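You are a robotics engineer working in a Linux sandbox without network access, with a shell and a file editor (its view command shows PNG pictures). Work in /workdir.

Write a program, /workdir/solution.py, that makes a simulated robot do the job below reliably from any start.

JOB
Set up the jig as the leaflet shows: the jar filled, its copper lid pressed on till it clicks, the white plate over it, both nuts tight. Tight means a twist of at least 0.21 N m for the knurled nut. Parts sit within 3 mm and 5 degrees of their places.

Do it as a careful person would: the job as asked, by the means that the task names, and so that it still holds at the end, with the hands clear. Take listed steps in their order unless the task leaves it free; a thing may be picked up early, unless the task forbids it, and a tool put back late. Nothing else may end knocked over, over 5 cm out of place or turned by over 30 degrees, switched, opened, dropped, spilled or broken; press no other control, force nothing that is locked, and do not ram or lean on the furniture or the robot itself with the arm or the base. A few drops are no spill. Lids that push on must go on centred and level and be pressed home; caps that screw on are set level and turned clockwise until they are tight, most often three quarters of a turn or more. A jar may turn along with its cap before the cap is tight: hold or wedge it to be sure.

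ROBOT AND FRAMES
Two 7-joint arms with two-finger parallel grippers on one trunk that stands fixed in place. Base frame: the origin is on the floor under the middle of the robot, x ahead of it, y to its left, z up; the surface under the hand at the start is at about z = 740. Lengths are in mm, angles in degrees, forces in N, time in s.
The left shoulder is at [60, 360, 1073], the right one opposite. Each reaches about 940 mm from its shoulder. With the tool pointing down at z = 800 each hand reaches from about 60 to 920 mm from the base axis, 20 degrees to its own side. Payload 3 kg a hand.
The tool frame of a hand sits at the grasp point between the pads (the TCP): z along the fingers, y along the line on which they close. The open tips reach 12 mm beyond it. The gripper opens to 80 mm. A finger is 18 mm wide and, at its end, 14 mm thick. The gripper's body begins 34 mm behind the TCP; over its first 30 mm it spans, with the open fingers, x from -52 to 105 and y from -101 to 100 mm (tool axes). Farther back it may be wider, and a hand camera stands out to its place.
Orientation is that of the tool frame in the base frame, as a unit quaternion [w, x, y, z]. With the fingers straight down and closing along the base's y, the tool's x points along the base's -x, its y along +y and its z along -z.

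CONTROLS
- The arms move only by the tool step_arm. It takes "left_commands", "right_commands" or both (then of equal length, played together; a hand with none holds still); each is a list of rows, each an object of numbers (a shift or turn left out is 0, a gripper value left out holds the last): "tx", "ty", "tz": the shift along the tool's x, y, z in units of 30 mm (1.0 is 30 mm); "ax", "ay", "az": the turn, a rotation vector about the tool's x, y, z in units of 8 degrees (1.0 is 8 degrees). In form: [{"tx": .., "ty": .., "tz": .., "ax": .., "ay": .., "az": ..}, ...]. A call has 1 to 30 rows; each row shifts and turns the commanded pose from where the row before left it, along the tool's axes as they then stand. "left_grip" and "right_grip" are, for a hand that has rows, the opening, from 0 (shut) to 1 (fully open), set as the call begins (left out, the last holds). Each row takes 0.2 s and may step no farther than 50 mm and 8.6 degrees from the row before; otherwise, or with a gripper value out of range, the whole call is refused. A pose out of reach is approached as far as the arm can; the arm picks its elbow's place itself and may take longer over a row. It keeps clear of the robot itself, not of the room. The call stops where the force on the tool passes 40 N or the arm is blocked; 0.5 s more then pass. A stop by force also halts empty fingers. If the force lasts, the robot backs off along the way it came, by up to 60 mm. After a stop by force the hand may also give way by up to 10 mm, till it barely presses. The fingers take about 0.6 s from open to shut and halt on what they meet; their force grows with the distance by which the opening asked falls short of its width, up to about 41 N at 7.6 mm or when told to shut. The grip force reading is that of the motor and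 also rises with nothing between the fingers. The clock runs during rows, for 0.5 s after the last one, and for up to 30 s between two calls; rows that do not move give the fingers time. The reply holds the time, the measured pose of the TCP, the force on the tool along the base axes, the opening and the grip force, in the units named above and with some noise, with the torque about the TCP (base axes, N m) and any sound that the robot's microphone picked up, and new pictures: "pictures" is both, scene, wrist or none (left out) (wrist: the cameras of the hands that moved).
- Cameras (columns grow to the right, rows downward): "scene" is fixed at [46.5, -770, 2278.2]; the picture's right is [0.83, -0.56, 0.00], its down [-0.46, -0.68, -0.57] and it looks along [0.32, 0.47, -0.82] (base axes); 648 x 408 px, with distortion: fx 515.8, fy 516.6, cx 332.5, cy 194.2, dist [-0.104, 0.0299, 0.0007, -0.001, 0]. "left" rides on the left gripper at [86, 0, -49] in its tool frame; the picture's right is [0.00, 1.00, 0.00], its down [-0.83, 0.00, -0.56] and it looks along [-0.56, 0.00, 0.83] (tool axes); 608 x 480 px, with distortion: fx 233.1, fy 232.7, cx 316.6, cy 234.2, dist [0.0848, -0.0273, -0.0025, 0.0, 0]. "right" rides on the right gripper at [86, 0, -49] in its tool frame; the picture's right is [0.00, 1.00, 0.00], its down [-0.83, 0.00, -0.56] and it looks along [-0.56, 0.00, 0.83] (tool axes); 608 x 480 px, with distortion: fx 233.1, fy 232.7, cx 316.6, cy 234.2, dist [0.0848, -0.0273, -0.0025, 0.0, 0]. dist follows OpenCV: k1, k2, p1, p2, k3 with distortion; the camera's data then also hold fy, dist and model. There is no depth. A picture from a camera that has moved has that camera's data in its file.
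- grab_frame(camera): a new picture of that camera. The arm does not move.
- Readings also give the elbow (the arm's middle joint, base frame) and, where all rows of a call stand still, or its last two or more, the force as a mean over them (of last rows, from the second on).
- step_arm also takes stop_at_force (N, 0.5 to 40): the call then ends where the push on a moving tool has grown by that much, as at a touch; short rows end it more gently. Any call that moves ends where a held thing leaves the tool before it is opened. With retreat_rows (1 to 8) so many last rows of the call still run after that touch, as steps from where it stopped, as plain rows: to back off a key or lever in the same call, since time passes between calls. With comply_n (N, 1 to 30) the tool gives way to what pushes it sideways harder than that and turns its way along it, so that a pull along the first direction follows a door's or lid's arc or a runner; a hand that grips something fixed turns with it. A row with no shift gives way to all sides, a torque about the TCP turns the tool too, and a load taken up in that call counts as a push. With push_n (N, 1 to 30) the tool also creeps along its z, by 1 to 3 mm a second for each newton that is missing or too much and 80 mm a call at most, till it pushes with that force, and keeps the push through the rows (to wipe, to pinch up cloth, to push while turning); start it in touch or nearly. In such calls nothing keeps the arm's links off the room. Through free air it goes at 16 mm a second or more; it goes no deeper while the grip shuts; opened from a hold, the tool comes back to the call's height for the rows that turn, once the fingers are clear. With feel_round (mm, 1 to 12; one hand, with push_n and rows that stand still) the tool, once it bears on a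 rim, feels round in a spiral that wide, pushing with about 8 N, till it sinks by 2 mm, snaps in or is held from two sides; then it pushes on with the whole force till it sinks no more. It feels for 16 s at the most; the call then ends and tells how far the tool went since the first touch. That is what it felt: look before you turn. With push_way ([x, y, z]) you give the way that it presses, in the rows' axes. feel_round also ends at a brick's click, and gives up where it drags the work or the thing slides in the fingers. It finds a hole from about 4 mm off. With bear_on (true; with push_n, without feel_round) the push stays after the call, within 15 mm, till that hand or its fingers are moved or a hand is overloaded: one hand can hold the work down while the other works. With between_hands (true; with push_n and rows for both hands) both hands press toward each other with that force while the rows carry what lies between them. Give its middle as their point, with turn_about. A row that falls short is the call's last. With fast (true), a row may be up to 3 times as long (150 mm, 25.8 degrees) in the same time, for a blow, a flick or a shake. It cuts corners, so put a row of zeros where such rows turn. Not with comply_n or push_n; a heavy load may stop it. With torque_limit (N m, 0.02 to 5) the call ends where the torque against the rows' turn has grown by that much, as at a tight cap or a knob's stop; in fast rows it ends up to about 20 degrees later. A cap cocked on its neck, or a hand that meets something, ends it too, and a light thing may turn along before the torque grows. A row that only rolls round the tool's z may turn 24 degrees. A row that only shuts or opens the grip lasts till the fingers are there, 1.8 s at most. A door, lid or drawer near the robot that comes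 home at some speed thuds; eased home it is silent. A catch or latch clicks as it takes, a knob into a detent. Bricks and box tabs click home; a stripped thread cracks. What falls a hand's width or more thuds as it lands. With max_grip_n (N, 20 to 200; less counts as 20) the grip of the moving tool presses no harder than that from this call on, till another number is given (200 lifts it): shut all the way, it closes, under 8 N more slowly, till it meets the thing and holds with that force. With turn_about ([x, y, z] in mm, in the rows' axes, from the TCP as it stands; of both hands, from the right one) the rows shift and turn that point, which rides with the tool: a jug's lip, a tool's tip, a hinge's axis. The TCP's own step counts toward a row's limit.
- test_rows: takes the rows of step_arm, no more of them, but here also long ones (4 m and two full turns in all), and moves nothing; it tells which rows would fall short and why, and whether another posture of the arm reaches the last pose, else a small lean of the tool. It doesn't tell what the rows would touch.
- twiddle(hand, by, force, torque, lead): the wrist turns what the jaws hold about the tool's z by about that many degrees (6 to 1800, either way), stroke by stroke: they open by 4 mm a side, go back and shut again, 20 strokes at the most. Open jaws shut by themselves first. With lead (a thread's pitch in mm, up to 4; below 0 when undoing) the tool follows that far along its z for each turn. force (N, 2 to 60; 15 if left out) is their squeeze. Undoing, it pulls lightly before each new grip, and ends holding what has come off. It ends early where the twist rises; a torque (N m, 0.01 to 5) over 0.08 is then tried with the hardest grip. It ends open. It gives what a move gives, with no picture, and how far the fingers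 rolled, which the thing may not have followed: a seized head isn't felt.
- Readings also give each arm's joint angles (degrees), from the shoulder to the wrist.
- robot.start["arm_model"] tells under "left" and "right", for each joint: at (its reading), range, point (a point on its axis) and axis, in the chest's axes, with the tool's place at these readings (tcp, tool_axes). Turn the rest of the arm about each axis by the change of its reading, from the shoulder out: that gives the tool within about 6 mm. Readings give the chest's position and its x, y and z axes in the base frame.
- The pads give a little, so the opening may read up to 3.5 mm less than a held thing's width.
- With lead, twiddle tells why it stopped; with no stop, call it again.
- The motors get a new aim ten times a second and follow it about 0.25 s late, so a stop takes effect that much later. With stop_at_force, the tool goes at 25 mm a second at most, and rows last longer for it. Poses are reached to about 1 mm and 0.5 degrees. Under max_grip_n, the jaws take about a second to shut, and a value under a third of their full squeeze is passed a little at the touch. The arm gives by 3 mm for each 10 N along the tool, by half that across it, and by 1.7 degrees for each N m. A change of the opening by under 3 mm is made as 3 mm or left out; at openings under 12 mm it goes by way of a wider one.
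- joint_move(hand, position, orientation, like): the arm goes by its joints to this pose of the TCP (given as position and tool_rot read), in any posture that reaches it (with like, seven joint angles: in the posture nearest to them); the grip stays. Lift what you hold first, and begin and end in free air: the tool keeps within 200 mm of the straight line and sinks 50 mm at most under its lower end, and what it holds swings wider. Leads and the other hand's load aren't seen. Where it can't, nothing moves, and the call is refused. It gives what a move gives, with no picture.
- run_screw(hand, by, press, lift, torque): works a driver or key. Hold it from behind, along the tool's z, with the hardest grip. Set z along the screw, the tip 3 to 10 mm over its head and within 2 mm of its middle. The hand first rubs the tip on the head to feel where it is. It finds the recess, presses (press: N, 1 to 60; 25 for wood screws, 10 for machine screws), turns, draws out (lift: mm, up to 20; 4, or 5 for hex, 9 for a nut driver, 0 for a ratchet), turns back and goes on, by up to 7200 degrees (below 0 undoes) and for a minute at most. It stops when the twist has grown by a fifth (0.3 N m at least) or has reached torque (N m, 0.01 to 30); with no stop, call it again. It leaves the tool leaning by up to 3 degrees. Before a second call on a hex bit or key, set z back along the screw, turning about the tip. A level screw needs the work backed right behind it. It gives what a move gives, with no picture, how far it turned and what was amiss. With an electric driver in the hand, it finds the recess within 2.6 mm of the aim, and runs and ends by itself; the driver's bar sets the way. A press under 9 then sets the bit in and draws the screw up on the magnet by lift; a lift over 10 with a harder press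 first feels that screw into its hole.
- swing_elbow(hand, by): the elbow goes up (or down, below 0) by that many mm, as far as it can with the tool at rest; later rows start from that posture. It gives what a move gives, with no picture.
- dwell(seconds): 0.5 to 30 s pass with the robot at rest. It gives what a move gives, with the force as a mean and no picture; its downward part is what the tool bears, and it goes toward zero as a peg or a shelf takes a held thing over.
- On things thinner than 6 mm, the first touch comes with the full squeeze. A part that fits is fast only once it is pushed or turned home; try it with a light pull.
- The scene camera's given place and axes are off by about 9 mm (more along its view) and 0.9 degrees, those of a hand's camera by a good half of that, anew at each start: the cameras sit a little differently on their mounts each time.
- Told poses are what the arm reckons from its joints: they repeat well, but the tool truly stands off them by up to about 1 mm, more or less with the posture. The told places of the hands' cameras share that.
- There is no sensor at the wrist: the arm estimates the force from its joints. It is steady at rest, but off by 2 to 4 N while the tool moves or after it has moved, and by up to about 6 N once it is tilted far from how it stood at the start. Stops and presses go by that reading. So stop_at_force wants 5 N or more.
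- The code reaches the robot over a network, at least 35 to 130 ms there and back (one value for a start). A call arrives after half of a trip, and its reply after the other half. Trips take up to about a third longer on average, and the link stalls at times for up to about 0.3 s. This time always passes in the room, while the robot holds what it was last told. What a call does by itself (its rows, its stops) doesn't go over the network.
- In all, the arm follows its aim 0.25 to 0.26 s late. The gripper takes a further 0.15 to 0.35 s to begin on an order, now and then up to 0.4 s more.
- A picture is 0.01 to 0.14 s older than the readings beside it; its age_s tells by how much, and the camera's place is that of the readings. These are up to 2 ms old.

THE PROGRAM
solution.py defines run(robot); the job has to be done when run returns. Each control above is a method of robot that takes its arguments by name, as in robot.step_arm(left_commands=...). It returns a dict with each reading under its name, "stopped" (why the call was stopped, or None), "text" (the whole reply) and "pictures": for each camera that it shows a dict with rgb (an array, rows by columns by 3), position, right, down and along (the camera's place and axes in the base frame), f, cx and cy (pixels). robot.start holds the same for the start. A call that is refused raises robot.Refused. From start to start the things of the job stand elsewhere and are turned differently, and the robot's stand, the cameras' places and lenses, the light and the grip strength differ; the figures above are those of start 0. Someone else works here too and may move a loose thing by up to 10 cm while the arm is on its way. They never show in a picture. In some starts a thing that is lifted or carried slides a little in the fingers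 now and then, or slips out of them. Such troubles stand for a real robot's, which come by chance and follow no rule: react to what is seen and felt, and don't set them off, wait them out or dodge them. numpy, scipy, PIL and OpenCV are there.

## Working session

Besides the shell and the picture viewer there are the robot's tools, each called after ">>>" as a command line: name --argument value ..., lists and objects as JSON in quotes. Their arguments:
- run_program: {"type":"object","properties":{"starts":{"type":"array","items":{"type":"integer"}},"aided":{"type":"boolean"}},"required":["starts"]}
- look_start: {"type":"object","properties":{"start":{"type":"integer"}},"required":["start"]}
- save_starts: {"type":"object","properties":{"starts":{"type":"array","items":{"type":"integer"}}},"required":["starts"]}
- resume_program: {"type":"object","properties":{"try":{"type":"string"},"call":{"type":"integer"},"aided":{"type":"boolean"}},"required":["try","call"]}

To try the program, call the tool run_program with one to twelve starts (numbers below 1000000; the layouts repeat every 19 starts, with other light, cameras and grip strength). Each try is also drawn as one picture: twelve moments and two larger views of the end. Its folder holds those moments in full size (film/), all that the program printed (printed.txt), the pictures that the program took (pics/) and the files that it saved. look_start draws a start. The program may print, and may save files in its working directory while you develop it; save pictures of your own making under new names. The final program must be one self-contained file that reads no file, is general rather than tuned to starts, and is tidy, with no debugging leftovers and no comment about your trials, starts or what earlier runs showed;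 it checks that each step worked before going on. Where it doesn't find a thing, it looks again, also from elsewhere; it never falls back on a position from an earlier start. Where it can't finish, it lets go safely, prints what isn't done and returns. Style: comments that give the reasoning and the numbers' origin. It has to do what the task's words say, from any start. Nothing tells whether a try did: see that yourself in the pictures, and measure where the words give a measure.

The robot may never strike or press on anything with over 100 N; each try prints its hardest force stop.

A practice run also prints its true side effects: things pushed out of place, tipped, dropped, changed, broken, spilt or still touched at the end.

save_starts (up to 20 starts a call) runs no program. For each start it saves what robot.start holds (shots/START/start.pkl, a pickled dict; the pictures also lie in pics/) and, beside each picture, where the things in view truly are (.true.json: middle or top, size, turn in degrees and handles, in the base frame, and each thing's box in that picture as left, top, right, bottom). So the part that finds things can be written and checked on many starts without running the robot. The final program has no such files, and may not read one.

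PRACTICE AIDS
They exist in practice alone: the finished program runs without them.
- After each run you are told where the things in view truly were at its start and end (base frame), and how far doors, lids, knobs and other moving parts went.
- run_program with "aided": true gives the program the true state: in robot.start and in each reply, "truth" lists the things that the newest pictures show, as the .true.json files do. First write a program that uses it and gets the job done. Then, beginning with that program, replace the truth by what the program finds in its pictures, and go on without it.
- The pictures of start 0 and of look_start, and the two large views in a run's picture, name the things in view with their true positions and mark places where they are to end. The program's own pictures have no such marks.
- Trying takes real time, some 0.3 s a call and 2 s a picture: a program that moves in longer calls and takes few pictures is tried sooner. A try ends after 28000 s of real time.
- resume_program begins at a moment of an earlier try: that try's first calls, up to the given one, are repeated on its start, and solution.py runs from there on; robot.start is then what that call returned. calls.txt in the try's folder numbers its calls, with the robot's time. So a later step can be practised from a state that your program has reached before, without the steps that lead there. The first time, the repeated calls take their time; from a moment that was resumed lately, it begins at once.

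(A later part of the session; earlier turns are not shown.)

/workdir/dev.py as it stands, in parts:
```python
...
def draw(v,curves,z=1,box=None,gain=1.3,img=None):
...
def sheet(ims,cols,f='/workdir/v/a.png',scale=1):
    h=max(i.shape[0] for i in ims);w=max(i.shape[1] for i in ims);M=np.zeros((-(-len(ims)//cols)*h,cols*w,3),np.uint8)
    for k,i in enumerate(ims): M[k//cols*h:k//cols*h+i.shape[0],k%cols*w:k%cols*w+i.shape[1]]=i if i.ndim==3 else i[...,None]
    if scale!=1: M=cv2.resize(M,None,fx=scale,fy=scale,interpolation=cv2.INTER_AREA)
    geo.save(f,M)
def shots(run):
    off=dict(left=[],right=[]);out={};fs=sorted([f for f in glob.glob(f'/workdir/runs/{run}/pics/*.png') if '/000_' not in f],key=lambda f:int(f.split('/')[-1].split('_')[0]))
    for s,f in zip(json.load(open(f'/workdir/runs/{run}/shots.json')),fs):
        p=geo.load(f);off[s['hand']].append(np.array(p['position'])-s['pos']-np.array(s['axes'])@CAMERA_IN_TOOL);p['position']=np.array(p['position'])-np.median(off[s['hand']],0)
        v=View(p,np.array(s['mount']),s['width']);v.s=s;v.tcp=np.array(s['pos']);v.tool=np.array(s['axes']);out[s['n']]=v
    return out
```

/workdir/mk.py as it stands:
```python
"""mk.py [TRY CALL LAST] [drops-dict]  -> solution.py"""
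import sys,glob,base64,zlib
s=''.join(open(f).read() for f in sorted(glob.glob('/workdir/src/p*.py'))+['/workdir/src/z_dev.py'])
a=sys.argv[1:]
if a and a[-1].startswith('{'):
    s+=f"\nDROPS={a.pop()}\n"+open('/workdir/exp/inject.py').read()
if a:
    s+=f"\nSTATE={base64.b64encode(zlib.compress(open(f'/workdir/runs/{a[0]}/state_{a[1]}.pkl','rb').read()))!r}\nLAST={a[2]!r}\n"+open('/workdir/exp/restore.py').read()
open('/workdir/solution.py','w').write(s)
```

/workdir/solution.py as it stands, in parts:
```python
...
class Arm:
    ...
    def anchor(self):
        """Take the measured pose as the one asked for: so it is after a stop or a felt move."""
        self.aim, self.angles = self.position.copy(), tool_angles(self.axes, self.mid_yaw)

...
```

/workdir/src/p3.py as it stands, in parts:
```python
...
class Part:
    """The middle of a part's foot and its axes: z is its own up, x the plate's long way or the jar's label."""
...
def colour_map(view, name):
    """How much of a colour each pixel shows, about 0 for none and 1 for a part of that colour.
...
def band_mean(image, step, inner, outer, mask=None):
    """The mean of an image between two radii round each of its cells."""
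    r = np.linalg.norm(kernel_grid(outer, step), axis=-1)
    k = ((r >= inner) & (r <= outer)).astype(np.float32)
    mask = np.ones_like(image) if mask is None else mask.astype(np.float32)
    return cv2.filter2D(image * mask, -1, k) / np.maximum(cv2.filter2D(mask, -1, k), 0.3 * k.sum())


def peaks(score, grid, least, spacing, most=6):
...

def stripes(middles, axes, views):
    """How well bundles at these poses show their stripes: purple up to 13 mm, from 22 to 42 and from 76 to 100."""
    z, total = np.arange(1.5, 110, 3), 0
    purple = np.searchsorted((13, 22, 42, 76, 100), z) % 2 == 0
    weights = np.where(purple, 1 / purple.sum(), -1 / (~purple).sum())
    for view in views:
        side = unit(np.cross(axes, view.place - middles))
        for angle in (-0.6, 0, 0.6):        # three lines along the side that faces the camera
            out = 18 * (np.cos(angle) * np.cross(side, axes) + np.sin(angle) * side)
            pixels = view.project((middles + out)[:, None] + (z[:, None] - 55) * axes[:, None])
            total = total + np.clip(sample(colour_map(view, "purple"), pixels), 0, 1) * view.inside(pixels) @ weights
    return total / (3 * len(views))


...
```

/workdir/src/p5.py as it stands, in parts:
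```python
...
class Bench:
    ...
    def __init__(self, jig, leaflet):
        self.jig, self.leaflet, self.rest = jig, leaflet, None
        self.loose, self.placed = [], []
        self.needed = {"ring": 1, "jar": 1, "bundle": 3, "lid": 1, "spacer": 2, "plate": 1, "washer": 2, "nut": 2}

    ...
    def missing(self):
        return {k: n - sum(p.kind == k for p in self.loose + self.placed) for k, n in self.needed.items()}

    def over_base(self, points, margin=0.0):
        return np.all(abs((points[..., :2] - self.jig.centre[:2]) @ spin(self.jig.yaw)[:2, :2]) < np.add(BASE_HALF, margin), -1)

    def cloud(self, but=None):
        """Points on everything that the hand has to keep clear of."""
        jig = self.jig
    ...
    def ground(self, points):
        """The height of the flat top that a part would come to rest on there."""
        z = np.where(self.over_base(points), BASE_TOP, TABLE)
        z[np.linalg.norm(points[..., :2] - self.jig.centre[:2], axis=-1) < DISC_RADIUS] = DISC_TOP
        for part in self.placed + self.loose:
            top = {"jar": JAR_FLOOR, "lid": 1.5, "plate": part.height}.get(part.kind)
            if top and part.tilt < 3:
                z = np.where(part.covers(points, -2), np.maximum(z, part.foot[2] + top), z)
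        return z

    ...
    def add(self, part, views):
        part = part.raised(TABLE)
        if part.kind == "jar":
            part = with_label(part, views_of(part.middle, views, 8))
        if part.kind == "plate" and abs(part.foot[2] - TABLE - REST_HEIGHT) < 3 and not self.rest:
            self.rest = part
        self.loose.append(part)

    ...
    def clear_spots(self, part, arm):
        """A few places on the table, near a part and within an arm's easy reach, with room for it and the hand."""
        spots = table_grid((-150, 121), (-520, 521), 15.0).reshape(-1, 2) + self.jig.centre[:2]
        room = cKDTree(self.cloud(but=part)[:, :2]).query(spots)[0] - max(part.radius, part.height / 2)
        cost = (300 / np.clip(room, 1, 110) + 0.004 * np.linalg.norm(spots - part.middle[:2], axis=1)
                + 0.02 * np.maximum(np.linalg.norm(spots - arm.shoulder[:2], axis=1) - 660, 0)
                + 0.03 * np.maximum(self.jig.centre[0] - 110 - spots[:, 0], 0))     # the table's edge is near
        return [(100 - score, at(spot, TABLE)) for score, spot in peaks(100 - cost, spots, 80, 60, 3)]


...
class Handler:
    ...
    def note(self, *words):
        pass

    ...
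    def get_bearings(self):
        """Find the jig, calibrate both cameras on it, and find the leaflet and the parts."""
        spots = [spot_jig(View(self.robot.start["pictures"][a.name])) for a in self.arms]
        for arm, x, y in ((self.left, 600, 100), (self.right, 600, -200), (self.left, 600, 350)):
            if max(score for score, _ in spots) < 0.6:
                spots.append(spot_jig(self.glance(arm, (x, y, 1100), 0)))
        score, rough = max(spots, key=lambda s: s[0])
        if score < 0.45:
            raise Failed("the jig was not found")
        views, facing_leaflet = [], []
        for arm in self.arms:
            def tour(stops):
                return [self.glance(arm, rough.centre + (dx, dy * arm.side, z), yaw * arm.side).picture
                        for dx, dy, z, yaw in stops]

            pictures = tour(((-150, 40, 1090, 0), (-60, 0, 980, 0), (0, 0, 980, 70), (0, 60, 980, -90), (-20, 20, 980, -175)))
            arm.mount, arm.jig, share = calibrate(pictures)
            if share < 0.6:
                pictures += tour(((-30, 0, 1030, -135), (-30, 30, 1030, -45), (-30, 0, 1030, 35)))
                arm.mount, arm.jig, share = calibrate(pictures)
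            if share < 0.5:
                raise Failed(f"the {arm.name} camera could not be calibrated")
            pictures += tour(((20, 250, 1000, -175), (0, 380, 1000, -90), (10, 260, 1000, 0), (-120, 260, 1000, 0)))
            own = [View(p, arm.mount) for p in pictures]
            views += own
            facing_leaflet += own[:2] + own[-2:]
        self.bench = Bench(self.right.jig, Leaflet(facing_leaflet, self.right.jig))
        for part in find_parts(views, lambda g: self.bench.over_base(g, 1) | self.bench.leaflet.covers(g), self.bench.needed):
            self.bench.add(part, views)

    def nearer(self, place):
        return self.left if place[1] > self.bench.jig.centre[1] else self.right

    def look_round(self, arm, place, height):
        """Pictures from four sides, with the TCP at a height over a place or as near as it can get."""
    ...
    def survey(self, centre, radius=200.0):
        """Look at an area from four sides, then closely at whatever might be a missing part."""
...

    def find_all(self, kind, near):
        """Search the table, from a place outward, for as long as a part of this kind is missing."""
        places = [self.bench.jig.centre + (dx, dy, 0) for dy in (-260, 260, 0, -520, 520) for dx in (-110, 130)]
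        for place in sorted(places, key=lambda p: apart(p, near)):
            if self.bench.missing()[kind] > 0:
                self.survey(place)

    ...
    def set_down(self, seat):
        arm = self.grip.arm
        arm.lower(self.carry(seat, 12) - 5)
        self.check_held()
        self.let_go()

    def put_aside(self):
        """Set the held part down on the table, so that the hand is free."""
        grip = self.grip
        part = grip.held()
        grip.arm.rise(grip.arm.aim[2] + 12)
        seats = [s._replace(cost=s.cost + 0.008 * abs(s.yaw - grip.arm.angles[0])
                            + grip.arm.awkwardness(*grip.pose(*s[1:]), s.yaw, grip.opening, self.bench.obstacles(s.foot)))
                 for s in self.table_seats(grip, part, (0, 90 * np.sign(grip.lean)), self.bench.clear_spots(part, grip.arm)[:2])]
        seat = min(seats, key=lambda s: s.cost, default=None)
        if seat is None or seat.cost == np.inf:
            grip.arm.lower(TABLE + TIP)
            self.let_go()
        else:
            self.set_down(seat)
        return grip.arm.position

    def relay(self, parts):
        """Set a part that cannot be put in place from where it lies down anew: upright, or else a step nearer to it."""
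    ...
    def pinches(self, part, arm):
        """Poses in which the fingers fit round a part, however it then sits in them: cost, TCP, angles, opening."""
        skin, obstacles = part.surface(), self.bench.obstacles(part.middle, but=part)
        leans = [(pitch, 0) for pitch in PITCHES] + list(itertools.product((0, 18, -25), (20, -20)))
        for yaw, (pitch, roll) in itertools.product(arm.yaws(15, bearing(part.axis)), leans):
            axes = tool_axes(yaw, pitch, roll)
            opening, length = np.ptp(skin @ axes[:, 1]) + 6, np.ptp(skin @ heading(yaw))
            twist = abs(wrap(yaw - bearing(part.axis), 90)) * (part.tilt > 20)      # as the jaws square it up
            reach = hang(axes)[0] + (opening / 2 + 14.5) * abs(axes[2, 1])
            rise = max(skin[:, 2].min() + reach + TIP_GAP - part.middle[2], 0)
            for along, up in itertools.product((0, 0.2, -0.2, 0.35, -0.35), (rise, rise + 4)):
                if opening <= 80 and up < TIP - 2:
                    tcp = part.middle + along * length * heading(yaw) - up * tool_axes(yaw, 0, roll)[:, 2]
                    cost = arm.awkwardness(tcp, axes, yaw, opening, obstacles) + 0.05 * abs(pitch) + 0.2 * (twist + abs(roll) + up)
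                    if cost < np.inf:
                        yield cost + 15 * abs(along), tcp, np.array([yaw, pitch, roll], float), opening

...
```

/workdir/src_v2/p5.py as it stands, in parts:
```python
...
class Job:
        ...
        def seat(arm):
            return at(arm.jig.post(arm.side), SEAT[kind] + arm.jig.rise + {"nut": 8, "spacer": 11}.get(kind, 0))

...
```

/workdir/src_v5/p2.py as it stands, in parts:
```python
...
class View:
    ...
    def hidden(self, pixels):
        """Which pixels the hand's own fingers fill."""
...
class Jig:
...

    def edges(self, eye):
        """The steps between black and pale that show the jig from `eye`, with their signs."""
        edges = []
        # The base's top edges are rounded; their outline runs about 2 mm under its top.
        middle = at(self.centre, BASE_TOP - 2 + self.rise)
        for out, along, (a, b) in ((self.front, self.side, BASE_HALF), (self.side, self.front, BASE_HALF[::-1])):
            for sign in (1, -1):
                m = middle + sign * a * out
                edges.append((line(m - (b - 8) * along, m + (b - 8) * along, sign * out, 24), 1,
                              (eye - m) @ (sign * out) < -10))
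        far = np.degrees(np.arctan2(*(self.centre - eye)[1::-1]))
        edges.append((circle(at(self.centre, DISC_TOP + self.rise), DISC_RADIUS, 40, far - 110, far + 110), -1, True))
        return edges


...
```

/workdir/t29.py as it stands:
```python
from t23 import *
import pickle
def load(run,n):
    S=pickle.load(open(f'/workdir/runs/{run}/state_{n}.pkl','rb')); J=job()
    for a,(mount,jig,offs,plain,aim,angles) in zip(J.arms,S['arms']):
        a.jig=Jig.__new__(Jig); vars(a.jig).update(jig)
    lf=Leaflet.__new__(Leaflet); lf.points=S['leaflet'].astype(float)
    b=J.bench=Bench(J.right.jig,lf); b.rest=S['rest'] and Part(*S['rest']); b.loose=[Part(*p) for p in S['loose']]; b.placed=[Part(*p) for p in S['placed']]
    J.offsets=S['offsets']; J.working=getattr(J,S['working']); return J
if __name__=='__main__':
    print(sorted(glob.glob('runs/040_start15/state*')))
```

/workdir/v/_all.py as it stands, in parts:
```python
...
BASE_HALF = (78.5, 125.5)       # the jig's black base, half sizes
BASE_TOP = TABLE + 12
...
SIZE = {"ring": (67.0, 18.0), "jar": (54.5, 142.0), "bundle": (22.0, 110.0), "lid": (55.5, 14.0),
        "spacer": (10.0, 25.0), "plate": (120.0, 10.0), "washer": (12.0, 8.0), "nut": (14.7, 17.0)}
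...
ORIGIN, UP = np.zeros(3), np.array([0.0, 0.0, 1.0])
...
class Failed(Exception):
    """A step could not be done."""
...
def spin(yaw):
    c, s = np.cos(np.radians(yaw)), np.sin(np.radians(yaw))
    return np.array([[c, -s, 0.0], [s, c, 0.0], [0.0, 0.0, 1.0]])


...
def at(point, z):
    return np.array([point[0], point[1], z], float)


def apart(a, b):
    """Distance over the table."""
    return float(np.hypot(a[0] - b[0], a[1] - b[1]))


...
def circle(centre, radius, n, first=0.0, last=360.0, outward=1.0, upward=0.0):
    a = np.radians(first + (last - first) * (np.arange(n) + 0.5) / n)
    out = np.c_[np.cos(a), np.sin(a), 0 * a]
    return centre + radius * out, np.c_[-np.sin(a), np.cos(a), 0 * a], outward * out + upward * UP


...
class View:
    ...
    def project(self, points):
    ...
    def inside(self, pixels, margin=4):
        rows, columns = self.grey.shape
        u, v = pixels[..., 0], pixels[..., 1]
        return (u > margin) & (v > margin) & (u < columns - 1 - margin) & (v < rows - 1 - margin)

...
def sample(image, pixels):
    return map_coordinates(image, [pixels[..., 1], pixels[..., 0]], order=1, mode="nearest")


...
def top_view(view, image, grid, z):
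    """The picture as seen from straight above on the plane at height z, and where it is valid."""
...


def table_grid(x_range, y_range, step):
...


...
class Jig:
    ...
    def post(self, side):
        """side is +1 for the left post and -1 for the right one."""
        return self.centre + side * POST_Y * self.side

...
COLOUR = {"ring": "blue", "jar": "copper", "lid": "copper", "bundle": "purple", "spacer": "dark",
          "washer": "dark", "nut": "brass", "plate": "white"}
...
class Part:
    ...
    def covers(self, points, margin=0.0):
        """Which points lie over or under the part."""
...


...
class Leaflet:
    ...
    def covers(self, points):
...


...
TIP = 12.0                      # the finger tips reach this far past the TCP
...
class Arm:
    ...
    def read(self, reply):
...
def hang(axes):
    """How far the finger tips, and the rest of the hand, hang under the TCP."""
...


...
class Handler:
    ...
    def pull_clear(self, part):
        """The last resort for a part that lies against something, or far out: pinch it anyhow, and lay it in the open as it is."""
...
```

View /workdir/v/a.png

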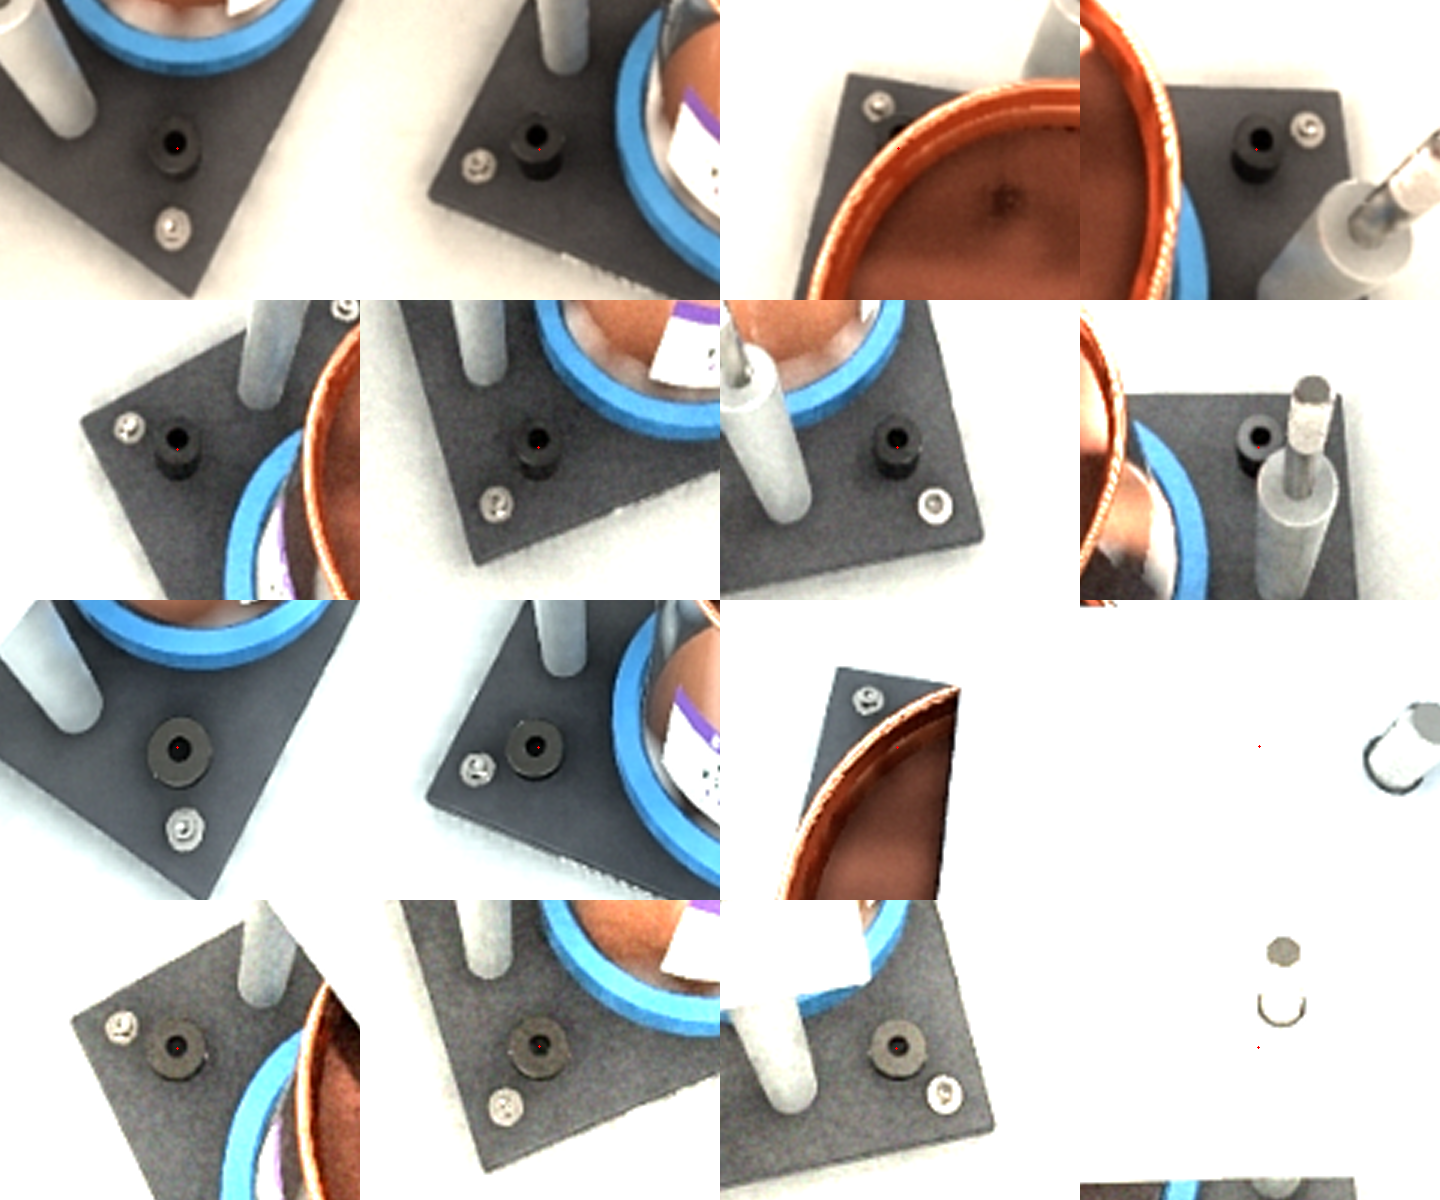

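```bash
cd /workdir; cat > t36.py <<'E'
from dev import *
jig=Jig(740,50,0)
ims=[]
for run,lo,hi,P,kind in (('046_start3',264,272,(692,137,764.5),'spacer'),('046_start4',475,481,(695,139,756),'washer'),('046_start6',0,0,(741,-73,764.5),'spacer')):
    S=shots(run)
    if not hi:
        ns=[s for s in S if any(t[0].endswith('spacer') and abs(t[1][2]-764)<2 for t in S[s].s['truth'])][4:8]; lo,hi=ns[0]-1,ns[-1]+1
    for n,v in S.items():
        if lo<n<hi:
            P=np.array(P,float); u=v.project(P)
            rgb=v.picture['rgb'].astype(np.float32)
            g=table_grid((665,815),(-70,170),4.0); g=g[np.linalg.norm(g-(740,50),axis=-1)>72][None]
            flat,px=top_view(v,rgb,g,BASE_TOP); flat=flat[v.inside(px)]
            d=flat[flat.sum(1)<np.percentile(flat.sum(1),20)*1.8]; base=np.median(d,0)
            top=sample(cv2.GaussianBlur(rgb,(0,0),.7)[...,0],v.project(circle(P+SIZE[kind][1]/2*UP,7.5,16)[0])).mean(),sample(cv2.GaussianBlur(rgb,(0,0),.7)[...,1],v.project(circle(P+SIZE[kind][1]/2*UP,7.5,16)[0])).mean(),sample(cv2.GaussianBlur(rgb,(0,0),.7)[...,2],v.project(circle(P+SIZE[kind][1]/2*UP,7.5,16)[0])).mean()
            print(run,n,base,np.array(top),np.log(top/base))
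            b=cv2.GaussianBlur(rgb,(0,0),1.0)/base
            warm=np.log((b[...,0]+b[...,1])/2+.05)-np.log(b[...,2]+.05); br=b.mean(2)
            box=(u[0]-60,u[1]-50,u[0]+60,u[1]+50)
            ims.append(np.vstack([draw(v,[],z=2,box=box,gain=1,img=np.dstack([128+warm*500]*3)),draw(v,[],z=2,box=box,gain=1,img=np.dstack([br*128]*3))]))
sheet(ims,6)
E
python t36.py
```

```text
046_start3 265 [41.08 37.16 34.64] [25.89 25.93 25.02] [-0.46 -0.36 -0.33]
046_start3 267 [33.19 33.33 31.3 ] [21.35 21.25 20.49] [-0.44 -0.45 -0.42]
046_start3 269 [37.68 37.5  36.35] [29.65 29.26 28.45] [-0.24 -0.25 -0.25]
046_start3 271 [47.09 31.16 26.56] [54.29 54.32 53.28] [0.14 0.56 0.7 ]
046_start4 476 [47.32 45.77 43.54] [47.28 44.5  39.15] [-0.   -0.03 -0.11]
046_start4 478 [47.19 45.91 41.53] [42.48 39.54 34.2 ] [-0.11 -0.15 -0.19]
046_start4 480 [48.56 48.09 45.55] [65.14 62.03 55.09] [0.29 0.25 0.19]
046_start6 213 [50.37 38.48 37.53] [72.3  75.15 80.11] [0.36 0.67 0.76]
046_start6 215 [39.85 34.54 32.87] [21.66 22.72 24.83] [-0.61 -0.42 -0.28]
046_start6 217 [50.25 48.31 47.72] [29.   30.15 32.29] [-0.55 -0.47 -0.39]
046_start6 219 [53.27 46.36 42.77] [60.15 63.6  67.11] [0.12 0.32 0.45]
```

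View /workdir/v/a.png

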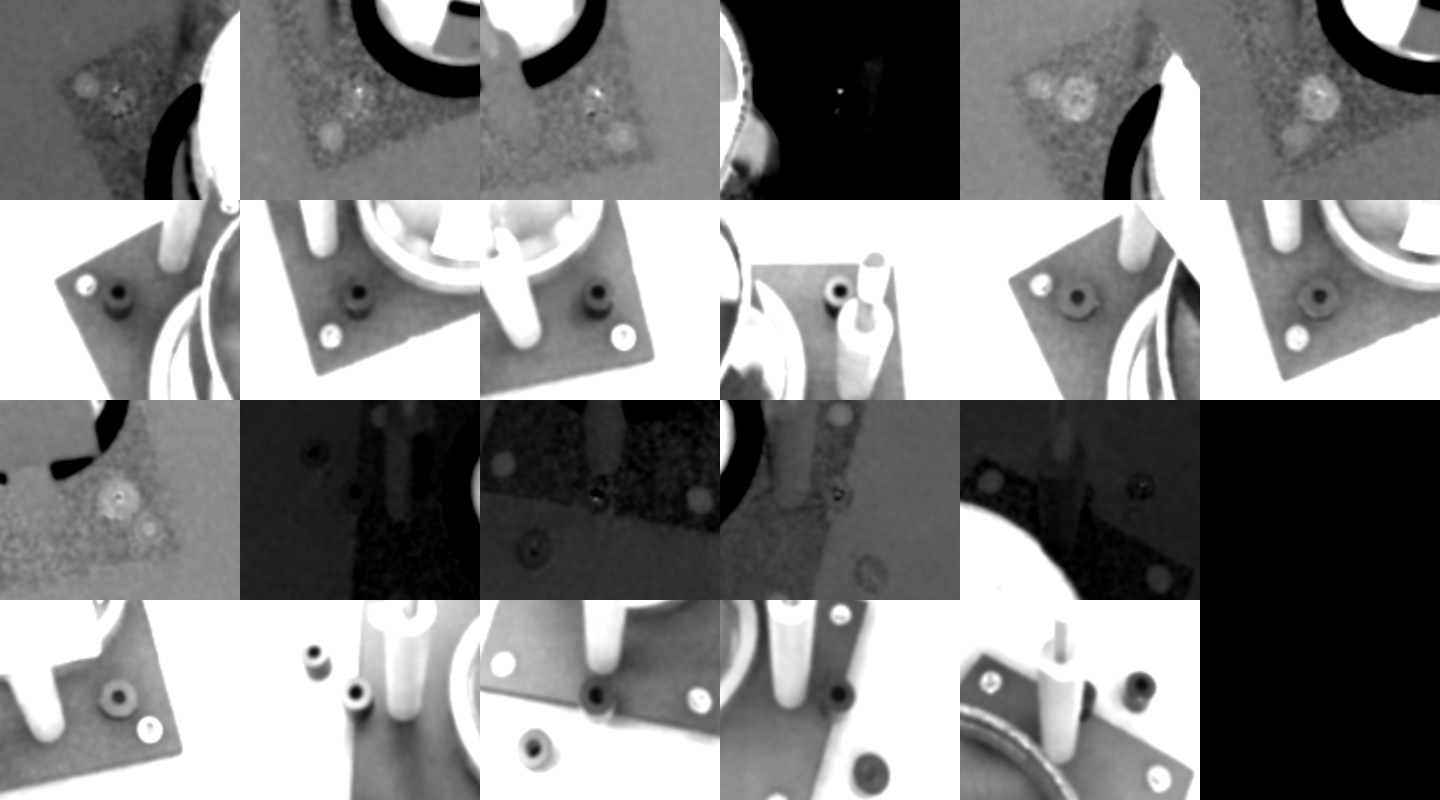

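```bash
cd /workdir; cp -r src src_v6; python - <<'E'
import re
p='/workdir/src/p3.py'; s=open(p).read()
s=s.replace('''def stripes(middles, axes, views):''','''def bore_on_base(kind, views, jig):
    """A black part that stands on the black base shows only by its bore, blacker still. Gives a score and the part."""
    step, contrasts = 0.7, []
    grid = table_grid(*[(c - 150, c + 150) for c in jig.centre[:2]], step)
    for view in views:
        flat, pixels = top_view(view, np.log(colour_map(view, "bright")), grid, BASE_TOP + SIZE[kind][1])
        face, bore = band_mean(flat, step, 6, 9), band_mean(flat, step, 0, 4)
        on_black = cv2.dilate(flat, np.ones((21, 21))) < np.log(0.6)
        contrasts.append((face - bore) * on_black * (view.inside(pixels) & ~view.hidden(pixels)))
    # The jar and the posts hide it from some sides, so the two best views decide.
    score = np.sort(contrasts, 0)[-2] * jig.over_base(grid)
    return max(((s, Part(kind, at(p, BASE_TOP))) for s, p in peaks(score, grid, 0, 1, 1)), default=(0, None))


def stripes(middles, axes, views):''')
open(p,'w').write(s)
p='/workdir/src/p2.py'; s=open(p).read()
s=s.replace('''    def edges(self, eye):''','''    def over_base(self, points, margin=0.0):
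        local = (points[..., :2] - self.centre[:2]) @ spin(self.yaw)[:2, :2]
        return np.all(abs(local) < np.add(BASE_HALF, margin), -1)

    def edges(self, eye):''')
open(p,'w').write(s)
p='/workdir/src/p5.py'; s=open(p).read()
s=s.replace('''    def over_base(self, points, margin=0.0):
        return np.all(abs((points[..., :2] - self.jig.centre[:2]) @ spin(self.jig.yaw)[:2, :2]) < np.add(BASE_HALF, margin), -1)

''','')
s=s.replace('self.over_base','self.jig.over_base').replace('self.bench.over_base','self.bench.jig.over_base')
open(p,'w').write(s)
E
cat > t37.py <<'E'
from dev import *
jig=Jig(740,50,0)
for run in ('046_start3','046_start4','046_start6','046_start7'):
    S=shots(run); ns=sorted(S); groups=[]; i=0
    while i+3<len(ns):
        g=ns[i:i+4]
        if g[-1]-g[0]<=7 and max(apart(S[g[0]].tcp,S[k].tcp) for k in g)<25 and apart(S[g[0]].tcp,(740,50))<260 and S[g[0]].tcp[2]>940: groups.append(g); i+=4
        else: i+=1
    for g in groups[:14]:
        T={(t[0][-6:],*map(int,t[1])) for k in g for t in S[k].s['truth'] if t[0].endswith(('spacer','washer')) and 754<t[1][2]<770}
        out=[]
        for kind in ('spacer','washer'):
            s,p=bore_on_base(kind,[S[k] for k in g],jig); out.append(f"{kind} {s:.2f} {p.foot[:2] if p else ''}")
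        print(run,g[0],S[g[0]].tcp.round(),*out,T)
E
python t37.py
```

```text
046_start3 87 [740.  51. 990.] spacer 0.27 [753.8 119.1] washer 0.27 [761.5 118.4] set()
046_start3 138 [740. -46. 990.] spacer 0.31 [797.9   2.9] washer 0.37 [754.5 -18.8] set()
046_start3 146 [739. -86. 999.] spacer 0.30 [806.3  11.3] washer 0.35 [811.2  40. ] set()
046_start3 255 [ 687.  107. 1016.] spacer 0.88 [692.9 137.3] washer 0.43 [696.4 138. ] {('spacer', 692, 137, 764)}
046_start3 265 [696. 136. 999.] spacer 0.87 [692.2 137.3] washer 0.46 [695.  145.7] {('spacer', 692, 137, 764)}
046_start3 458 [ 756.   -6. 1002.] spacer 0.32 [776.9   9.9] washer 0.35 [811.2  40.7] {('spacer', 692, 137, 764)}
046_start3 524 [ 629.   49. 1003.] spacer 0.84 [692.9 137.3] washer 0.52 [700.6 141.5] {('spacer', 692, 137, 764)}
046_start4 91 [740.  51. 990.] spacer 0.29 [786.7 104.4] washer 0.30 [783.2 107.2] set()
046_start4 145 [740. -44. 990.] spacer 0.29 [804.2  16.9] washer 0.36 [662.1 -23. ] set()
046_start4 153 [734. -71. 999.] spacer 0.28 [798.6   7.8] washer 0.34 [808.4  48.4] set()
046_start4 250 [ 685.  108. 1014.] spacer 0.33 [783.9 104.4] washer 0.34 [788.1 101.6] set()
046_start4 260 [ 731.  166. 1000.] spacer 0.29 [792.3 105.1] washer 0.26 [795.1  96. ] set()
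046_start4 347 [740. -45. 992.] spacer 0.29 [797.2   5.7] washer 0.36 [751.  -18.8] set()
046_start4 355 [ 732.  -82. 1000.] spacer 0.29 [804.2 -70.6] washer 0.34 [808.4  46.3] set()
046_start4 394 [739. -44. 990.] spacer 0.30 [793.    0.1] washer 0.35 [751.7 -19.5] set()
046_start4 402 [734. -77. 999.] spacer 0.29 [734.2 -23.7] washer 0.34 [808.4  47. ] set()
046_start4 466 [687. 109. 990.] spacer 0.31 [688.7 139.4] washer 0.78 [693.6 139.4] {('washer', 695, 139, 756)}
046_start4 476 [704. 143. 999.] spacer 0.31 [755.2 121.2] washer 0.69 [695.  138.7] {('washer', 695, 139, 756)}
046_start4 501 [ 628.   52. 1000.] spacer 0.45 [685.9 135.9] washer 0.87 [693.6 139.4] {('washer', 695, 139, 756)}
046_start4 633 [ 756.   -6. 1001.] spacer 0.31 [809.1  35.1] washer 0.34 [809.8  49.8] {('washer', 695, 139, 756)}
046_start4 885 [739. -45. 990.] spacer 0.29 [795.8   4.3] washer 0.35 [809.1  45.6] {('washer', 695, 139, 756)}
046_start6 57 [ 771. -166. 1000.] spacer 0.22 [750.3 -53.8] washer 0.22 [752.4 -48.9] set()
046_start6 148 [740.  50. 991.] spacer 0.36 [793.   97.4] washer 0.51 [813.3  46.3] set()
046_start6 205 [740. -45. 990.] spacer 0.67 [740.5 -74.8] washer 0.56 [738.4 -73.4] {('spacer', 741, -73, 764)}
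046_start6 213 [741. -48. 999.] spacer 0.67 [740.5 -72. ] washer 0.52 [738.4 -73.4] {('spacer', 741, -73, 764)}
046_start6 381 [ 630.   50. 1010.] spacer 0.32 [730.7 -58.7] washer 0.39 [736.3 -66.4] {('spacer', 741, -73, 764)}
046_start6 493 [ 758.   -8. 1015.] spacer 1.04 [741.2 -72.7] washer 0.55 [736.3 -73.4] {('spacer', 741, -73, 764)}
046_start6 809 [ 630.   49. 1000.] spacer 0.27 [730. -58.] washer 0.40 [735.6 -66.4] {('spacer', 741, -73, 764)}
046_start6 865 [ 757.   -6. 1003.] spacer 0.77 [740.5 -73.4] washer 0.49 [742.6 -74.1] {('spacer', 741, -73, 764)}
046_start7 80 [ 836.  275. 1000.] spacer 0.22 [753.8 126.8] washer 0.22 [753.8 116.3] set()
046_start7 131 [741.  49. 991.] spacer 0.25 [747.5 119.8] washer 0.30 [811.9  55.4] set()
046_start7 184 [740. -43. 989.] spacer 0.28 [804.2  12. ] washer 0.34 [662.1 -25.1] set()
046_start7 192 [738. -97. 999.] spacer 0.27 [807.  -70.6] washer 0.56 [662.1 -31.4] set()
046_start7 249 [741. 146. 991.] spacer 0.30 [750.3 124.7] washer 0.29 [795.1  96.7] set()
046_start7 257 [ 733.  184. 1000.] spacer 0.28 [807.   84.8] washer 0.27 [807.   76.4] set()
046_start7 300 [737. 296. 999.] spacer 0.20 [807.   89.7] washer 0.24 [786.7 109.3] set()
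046_start7 345 [ 737.  295. 1000.] spacer 0.23 [755.2 128.2] washer 0.21 [753.8 116.3] set()
046_start7 389 [ 737.  295. 1000.] spacer 0.20 [756.6 127.5] washer 0.20 [787.4 108.6] set()
046_start7 430 [ 738.  294. 1000.] spacer 0.19 [807.   91.8] washer 0.20 [797.9  95.3] set()
046_start7 473 [ 738.  296. 1000.] spacer 0.20 [755.2 127.5] washer 0.20 [789.5 105.8] set()
046_start7 517 [ 739.  296. 1000.] spacer 0.22 [805.6  95.3] washer 0.21 [787.4 108.6] set()
```

```bash
cd /workdir; python - <<'E'
p='/workdir/src/p3.py'; s=open(p).read()
s=s.replace('''    score = np.sort(contrasts, 0)[-2] * jig.over_base(grid)
    return max(((s, Part(kind, at(p, BASE_TOP))) for s, p in peaks(score, grid, 0, 1, 1)), default=(0, None))
''','''    score = np.sqrt(np.sort(np.maximum(contrasts, 0), 0)[-2:].prod(0))
    score *= jig.over_base(grid) & (np.linalg.norm(grid - jig.centre[:2], axis=-1) > SIZE["ring"][0] + 8)
    return max(((s, Part(kind, at(p, BASE_TOP))) for s, p in peaks(score, grid, 0, 1, 1)), default=(0, None))
''')
open(p,'w').write(s)
E
python t37.py | awk '{print}' | grep -v "spacer 0\.[1-4].*washer 0\.[1-4]" | cut -c1-150; cat t23.py | head -30; ls runs/046_start3/state* runs/046_start4/state* runs/046_start6/state*
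```

```text
046_start3 255 [ 687.  107. 1016.] spacer 0.89 [692.2 137.3] washer 0.47 [699.9 140.1] {('spacer', 692, 137, 764)}
046_start3 265 [696. 136. 999.] spacer 0.95 [691.5 136.6] washer 0.54 [695.7 144.3] {('spacer', 692, 137, 764)}
046_start3 524 [ 629.   49. 1003.] spacer 0.85 [692.9 138. ] washer 0.52 [700.6 141.5] {('spacer', 692, 137, 764)}
046_start4 145 [740. -44. 990.] spacer 0.22 [776.9 -15.3] washer 0.55 [662.1 -23. ] set()
046_start4 466 [687. 109. 990.] spacer 0.36 [689.4 139.4] washer 0.80 [693.6 139.4] {('washer', 695, 139, 756)}
046_start4 476 [704. 143. 999.] spacer 0.31 [693.6 142.9] washer 0.72 [694.3 139.4] {('washer', 695, 139, 756)}
046_start4 501 [ 628.   52. 1000.] spacer 0.46 [685.9 135.9] washer 0.88 [693.6 139.4] {('washer', 695, 139, 756)}
046_start6 205 [740. -45. 990.] spacer 0.70 [742.6 -72.7] washer 0.69 [737.  -74.1] {('spacer', 741, -73, 764)}
046_start6 213 [741. -48. 999.] spacer 0.84 [740.5 -72. ] washer 0.63 [737.  -73.4] {('spacer', 741, -73, 764)}
046_start6 381 [ 630.   50. 1010.] spacer 0.46 [730.7 -58.7] washer 0.51 [734.9 -65. ] {('spacer', 741, -73, 764)}
046_start6 493 [ 758.   -8. 1015.] spacer 1.06 [741.2 -72.7] washer 0.63 [737.  -73.4] {('spacer', 741, -73, 764)}
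046_start6 809 [ 630.   49. 1000.] spacer 0.41 [730. -58.] washer 0.54 [734.9 -65. ] {('spacer', 741, -73, 764)}
046_start6 865 [ 757.   -6. 1003.] spacer 0.92 [740.5 -73.4] washer 0.54 [741.9 -74.1] {('spacer', 741, -73, 764)}
046_start7 184 [740. -43. 989.] spacer 0.32 [806.3  14.8] washer 0.56 [662.1 -25.1] set()
046_start7 192 [738. -97. 999.] spacer 0.34 [807.   16.2] washer 0.68 [662.1 -31.4] set()
from dev import *
class R: start={f'{h}_{k}':v for h in('left','right') for k,v in {'tool_rot':[0,0,1,0],'position':[600,0,1100],'ft_force':[0,0,0],'wrist_torque':[0,0,0],'gripper_width':80,'joint angles':[0]*7}.items()}
class L: points=np.zeros((0,3))
def job():
    J=Job(R()); jig=Jig(740,50,0); J.left.jig=J.right.jig=jig; J.bench=Bench(jig,L); return J
if __name__=='__main__':
  J=job(); B=J.bench; B.placed+=[Part('jar',(740,50,756))]; arm=J.left
  obs=B.obstacles(B.jig.centre)
  for r in (24,27,30):
    row=[]
    for way in range(-90,91,10):
        best=(99,0)
        for lean in (0,10,-10,18,-18,25,-25,-32):
          for x in (-4,4):
            g=Grip(arm,'bundle',0,lean,(x-7*np.sin(np.radians(lean)),0,111))
            for yaw in np.concatenate([arm.yaws(180,way+d) for d in (0,6,-6,12,-12,20,-20)]):
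                for fall in range(0,min(best[0],44),2):
                    f,b=clearances(*g.pose(np.array([740,50,760+fall])+r*heading(way),yaw),44,obs)
                    if f>=0 and b>=4: best=(fall,lean); break
        row.append(f"{way}:{best[0]}({best[1]})")
    print(r,*row)
runs/046_start3/state_115.pkl
runs/046_start3/state_193.pkl
runs/046_start3/state_38.pkl
runs/046_start3/state_61.pkl
runs/046_start3/state_93.pkl
runs/046_start4/state_124.pkl
runs/046_start4/state_194.pkl
runs/046_start4/state_304.pkl
runs/046_start4/state_327.pkl
runs/046_start4/state_38.pkl
runs/046_start4/state_449.pkl
runs/046_start4/state_62.pkl
runs/046_start4/state_866.pkl
runs/046_start4/state_97.pkl
runs/046_start4/state_974.pkl
runs/046_start6/state_120.pkl
runs/046_start6/state_154.pkl
runs/046_start6/state_184.pkl
runs/046_start6/state_38.pkl
runs/046_start6/state_807.pkl
```

```bash
cd /workdir; cat > t38.py <<'E'
from t29 import *
import time
class Done(Exception): pass
def test(J,part):
    J.note=lambda *w: print('   ',*w)
    def stop(*a): raise Done
    J.travel=stop; J.bench.loose.append(part); t=time.time()
    try: print('   ',part,J.pull_clear(part))
    except Done: pass
    J.bench.loose.remove(part)
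for run,n,kind,P in (('046_start3',193,'spacer',(692,137)),('046_start4',449,'washer',(695,139)),('046_start6',184,'spacer',(741,-73))):
    J=load(run,n); J.bench.loose=[p for p in J.bench.loose if p.kind not in (kind,'bundle')]
    print(run); test(J,Part(kind,(*P,752)))
    for Q in ((675,110),(675,160),(710,160),(715,115),(770,160),(800,130),(675,-20),(700,-30),(720,-70),(780,-60)):
        test(J,Part(kind,(*Q,752)))
E
time python t38.py | cut -c1-160
```

```text
046_start3
    pull clear spacer at (692, 137) 8.4 left [692.   137.   768.39] [-45.  25.   0.] 25.817954611704636 [635.25 295.14 756.39]
    pull clear spacer at (675, 110) 13.4 left [672.2  112.8  772.56] [-45.  28.   0.] 25.817954611704522 [632.44 297.95 760.56]
    pull clear spacer at (675, 160) 4.7 left [675.   160.   766.97] [-60.  10.   0.] 25.7897965021383 [635.25 295.14 754.97]
    spacer at (710, 160) False
    spacer at (715, 115) False
    spacer at (770, 160) False
    spacer at (800, 130) False
    pull clear spacer at (675, -20) 10.7 right [675.   -20.   768.39] [45. 25.  0.] 25.817954611704636 [ 710.25 -469.86  756.39]
    pull clear spacer at (700, -30) 17.7 right [695.1  -34.9  772.56] [45. 28.  0.] 25.81795461170458 [ 705.34 -474.76  760.56]
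    spacer at (720, -70) False
    pull clear spacer at (780, -60) 13.2 right [780.   -60.   768.39] [105.  25.   0.] 25.75361279831941 [ 710.25 -469.86  756.39]
046_start4
    washer at (695, 139) False
    washer at (675, 110) False
    washer at (675, 160) False
    washer at (710, 160) False
    washer at (715, 115) False
    washer at (770, 160) False
    washer at (800, 130) False
    washer at (675, -20) False
    washer at (700, -30) False
    washer at (720, -70) False
    washer at (780, -60) False
046_start6
    spacer at (741, -73) False
    pull clear spacer at (675, 110) 12.3 left [672.2  112.8  768.39] [-45.  25.   0.] 25.817954611704636 [632.17 297.69 756.39]
    pull clear spacer at (675, 160) 4.7 left [675.   160.   766.97] [-60.  10.   0.] 25.7897965021383 [634.97 294.88 754.97]
    spacer at (710, 160) False
    spacer at (715, 115) False
    spacer at (770, 160) False
    spacer at (800, 130) False
    pull clear spacer at (675, -20) 13.5 right [671.18 -21.02 768.39] [15. 25.  0.] 25.850151630238116 [ 646.15 -426.14  756.39]
    spacer at (700, -30) False
    spacer at (720, -70) False
    pull clear spacer at (780, -60) 11.7 right [780.   -60.   768.39] [105.  25.   0.] 25.75361279831941 [ 649.97 -425.12  756.39]
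real	4m40.814s
user	4m8.873s
sys	0m30.542s
```

```bash
cd /workdir; python - <<'E'
p='/workdir/src/p5.py'; s=open(p).read()
s=s.replace('''    def find_all(self, kind, near):
        """Search the table, from a place outward, for as long as a part of this kind is missing."""
        places =''','''    def search_base(self, kind, near):
        """A black part on the black base cannot be lined up on: it is pinched blind and laid on the table."""
        bench, jig = self.bench, self.bench.jig
        places = [jig.post(side) + ahead * jig.front for side in (1, -1) for ahead in (0, 50)]
        for place in sorted(places, key=lambda p: apart(p, near))[:2]:
            score, part = bore_on_base(kind, self.look_round(self.nearer(place), place, 1000), jig)
            self.note("stray on base", part, round(score, 2))
            if score > 0.65 and not any(p.covers(part.foot, 12) for p in bench.loose):      # shadows stay under 0.55
                bench.loose.append(part)
                if not self.pull_clear(part):
                    raise Failed(f"the hand cannot get at the {part}")
                return

    def find_all(self, kind, near):
        """Search the table, from a place outward, for as long as a part of this kind is missing."""
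        if self.bench.missing()[kind] > 0 and COLOUR[kind] == "dark" and self.bench.jig.over_base(near, 100):
            self.search_base(kind, near)
        places =''')
s=s.replace("if opening <= 80 and up < TIP - 2:","if opening <= 80 and up < hang(axes)[0] - 2:")
# relay: never the same spot twice
s=s.replace('''        self.loose, self.placed = [], []
''','''        self.loose, self.placed, self.spots_tried = [], [], []
''')
s=s.replace('''     # the table's edge is near
''','''     # the table's edge is near
        cost += sum(2 * (np.linalg.norm(spots - p[:2], axis=1) < 70) for kind, p in self.spots_tried if kind == part.kind)
''')
s=s.replace('''                    self.set_down(seat)
                    self.survey(seat.foot)
''','''                    self.set_down(seat)
                    self.bench.spots_tried.append((part.kind, seat.foot))   # if that was no help, try elsewhere
                    self.survey(seat.foot)
''')
open(p,'w').write(s)
E
sed -i "s/for Q in .*/for Q in ((675,110),(700,-30)):/; s/for run,n,kind,P in .*/for run,n,kind,P in (('046_start4',449,'washer',(695,139)),):/" t38.py; time python t38.py | cut -c1-160; cat exp/inject.py exp/restore.py
```

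```text
046_start4
    pull clear washer at (695, 139) 18.5 left [686.94 141.16 768.39] [-15.  25.   0.] 29.83581450419655 [625.46 297.73 756.39]
    pull clear washer at (675, 110) 16.2 left [667.77 114.18 768.39] [-30.  25.   0.] 29.73777120880567 [626.28 299.75 756.39]
    washer at (700, -30) False

# fault injection: open the jaws on the way. DROPS: kind -> list of (low, high) fractions of the way, or None
_carry = Handler.carry
def carry(self, seat, gap):
    arm, kind = self.grip.arm, self.grip.kind
    f = DROPS[kind].pop(0) if DROPS.get(kind) and self.bench.over_base(seat.foot) else None
    def follow(points, angles, **kw):
        del arm.follow
        if f is None: return arm.follow(points, angles, **kw)
        n = int(np.clip(_rng.uniform(*f) * len(points) if f[0] > 0 else len(points) + _rng.uniform(*f), 1, len(points) - 3))
        if not arm.follow(points[:n], angles[:n]): return False
        self.note("INJECT", kind, n, len(points), self.grip.held().foot)
        jolt = _rng.uniform(-1, 1, 3) * (0, 16, 12) * (kind in ("nut", "spacer", "washer") and f[0] > 0) * np.arange(1, 4)[:, None] / 3
        arm.follow(points[n:n + 3] + abs(jolt[:, 1:2]) * 0.4 * UP, angles[n:n + 3] + jolt, opening=HELD_WIDTH[kind] + (5 if kind != "lid" else -8))
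        arm.stopped = "left the tool"
        return False
    arm.follow = follow
    return _carry(self, seat, gap)
Handler.carry = carry
_steps, _attempt, _bearings = Job.steps, Job.attempt, Job.get_bearings
Job.steps = lambda self: [s for s in _steps(self) if not any(w in s.name for w in DROPS.get("skip", ()))]
def attempt(self, step):
    global _rng
    _rng = np.random.default_rng(int(self.left.mount[0] * 1e6) % 10000 + self.robot.n + DROPS.get("seed", 0))
    try:
        _attempt(self, step)
    except Failed as e:
        if step.kind not in ("washer", "nut"): raise
        print("FAILED", step.name, e)
        if self.grip: self.put_aside()
        self.bench.placed.append(Part(step.kind, self.place_of(step.kind, self.working, step.side)))
        if self.bench.missing()[step.kind] < 0:
            self.bench.loose.remove(max((p for p in self.bench.loose if p.kind == step.kind), key=lambda p: p.tilt + p.foot[2]))
Job.attempt = attempt

def _restore(self):
    import base64, zlib
    S = pickle.loads(zlib.decompress(base64.b64decode(STATE)))
    for a, (mount, jig, offs, plain, aim, angles) in zip(self.arms, S["arms"]):
        a.mount, a.camera_offsets, a.plain_joints, a.aim, a.angles = mount, offs, plain, aim, angles
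        a.jig = Jig.__new__(Jig); vars(a.jig).update(jig)
    leaflet = Leaflet.__new__(Leaflet); leaflet.points = S["leaflet"].astype(float)
    b = self.bench = Bench(self.right.jig, leaflet)
    b.rest = S["rest"] and Part(*S["rest"]); b.loose = [Part(*p) for p in S["loose"]]; b.placed = [Part(*p) for p in S["placed"]]
    self.offsets, self.working = S["offsets"], getattr(self, S["working"])
    return S["step"]
def _run(self):
    first = _restore(self); steps = self.steps(); names = [s.name for s in steps]
    steps = steps[names.index(first):names.index(LAST) + 1]
    try:
        for step in steps:
            self.note("==", step.name); self.attempt(step)
    except (Failed, Retry, self.robot.Refused) as trouble:
        print(f"Stopped: {trouble}.")
    self.stand_down()
Job.run = _run
real	0m32.203s
user	0m27.841s
sys	0m4.317s
```

```bash
cd /workdir; sed -i 's/self.bench.over_base/self.bench.jig.over_base/' exp/inject.py; cat > exp/lost.py <<'E'

_restore0 = _restore
def _restore(self):
    step = _restore0(self)
    self.bench.loose = [p for p in self.bench.loose if p.kind not in step]
    for a in self.arms: a.anchor()
    return step
E
python mk.py 046_start3 193 "the left spacer" && cat exp/lost.py >> solution.py; sed -n 250,256p runs/046_start3/calls.txt | cut -c1-100; grep -n "PRINT" runs/046_start3/log.txt runs/046_start4/log.txt | cut -c1-120
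```

```text
250 435.5 s step_arm
251 436.7 s step_arm
252 437.6 s step_arm
253 439.2 s step_arm
254 442.6 s step_arm
255 442.7 s grab_frame
256 445.8 s step_arm
runs/046_start3/log.txt:54:135 PRINT the right spacer: the spacer slipped from the fingers; looking again
runs/046_start3/log.txt:93:252 PRINT the left spacer: the spacer slipped from the fingers; looking again
runs/046_start3/log.txt:180:806 PRINT Stopped: no spacer was found. Not done: the left spacer, the plate, the right wash
runs/046_start4/log.txt:54:142 PRINT the right spacer: the spacer slipped from the fingers; looking again
runs/046_start4/log.txt:87:247 PRINT the left spacer: the spacer slipped from the fingers; looking again
runs/046_start4/log.txt:127:344 PRINT the right washer: the washer slipped from the fingers; looking again
runs/046_start4/log.txt:143:391 PRINT the right washer: the washer slipped from the fingers; looking again
runs/046_start4/log.txt:171:463 PRINT the left washer: the washer slipped from the fingers; looking again
runs/046_start4/log.txt:238:866 PRINT FAILED the left washer no washer was found
runs/046_start4/log.txt:249:882 PRINT the right nut: the nut slipped from the fingers; looking again
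runs/046_start4/log.txt:265:931 PRINT the right nut: the nut slipped from the fingers; looking again
runs/046_start4/log.txt:291:989 PRINT the left nut: the nut slipped from the fingers; looking again
runs/046_start4/log.txt:305:1032 PRINT the left nut: the nut slipped from the fingers; looking again
```

>>> resume_program --try "046_start3" --call 272 --aided true

```text
start 3: the program ran to its end; ended at 1320 s after 529 calls; force stops 0; side effects: none; picture: runs/047_start3/film.png
truly, at the start (base frame, mm): nest ring middle [834.0, -143.0, 749.0], turned -84.0 degrees; sample jar middle [791.0, 254.0, 811.0], turned -91.0 degrees; white hold-down plate middle [618.0, -278.0, 759.0], turned -84.0 degrees; sample bundle middle [631.0, 451.0, 795.0], turned -116.0 degrees; sample bundle middle [716.0, 381.0, 795.0], turned -76.0 degrees; sample bundle middle [811.0, 361.0, 795.0], turned -78.0 degrees; black spacer middle [617.0, -85.0, 752.0], turned -61.0 degrees; thick washer middle [729.0, -200.0, 744.0], turned -94.0 degrees; black spacer middle [569.0, -84.0, 752.0], turned -72.0 degrees; thick washer middle [732.0, -369.0, 744.0], turned -75.0 degrees; copper sample lid middle [608.0, 241.0, 747.0], turned -106.0 degrees; knurled nut middle [770.0, -252.0, 748.0], turned -73.0 degrees; knurled nut middle [786.0, -341.0, 748.0], turned -123.0 degrees; plate rest middle [618.0, -278.0, 747.0], turned -84.0 degrees
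truly, at the end (base frame, mm): nest ring middle [740.0, 50.0, 761.0], turned -84.0 degrees; sample jar middle [738.0, 49.0, 827.0], turned -92.0 degrees; white hold-down plate middle [618.0, -278.0, 759.0], turned -84.0 degrees; sample bundle middle [631.0, 451.0, 795.0], turned -116.0 degrees; sample bundle middle [716.0, 381.0, 795.0], turned -76.0 degrees; sample bundle middle [811.0, 361.0, 795.0], turned -78.0 degrees; black spacer middle [692.0, 137.0, 764.0], turned 151.0 degrees; thick washer middle [729.0, -200.0, 744.0], turned -94.0 degrees; black spacer middle [740.0, -45.0, 890.0], turned -72.0 degrees; thick washer middle [732.0, -369.0, 744.0], turned -75.0 degrees; copper sample lid middle [738.0, 49.0, 894.0], turned -109.0 degrees; knurled nut middle [770.0, -252.0, 748.0], turned -73.0 degrees; knurled nut middle [786.0, -341.0, 748.0], turned -123.0 degrees; plate rest middle [618.0, -278.0, 747.0], turned -84.0 degrees
527 Stopped: no spacer was found.
```

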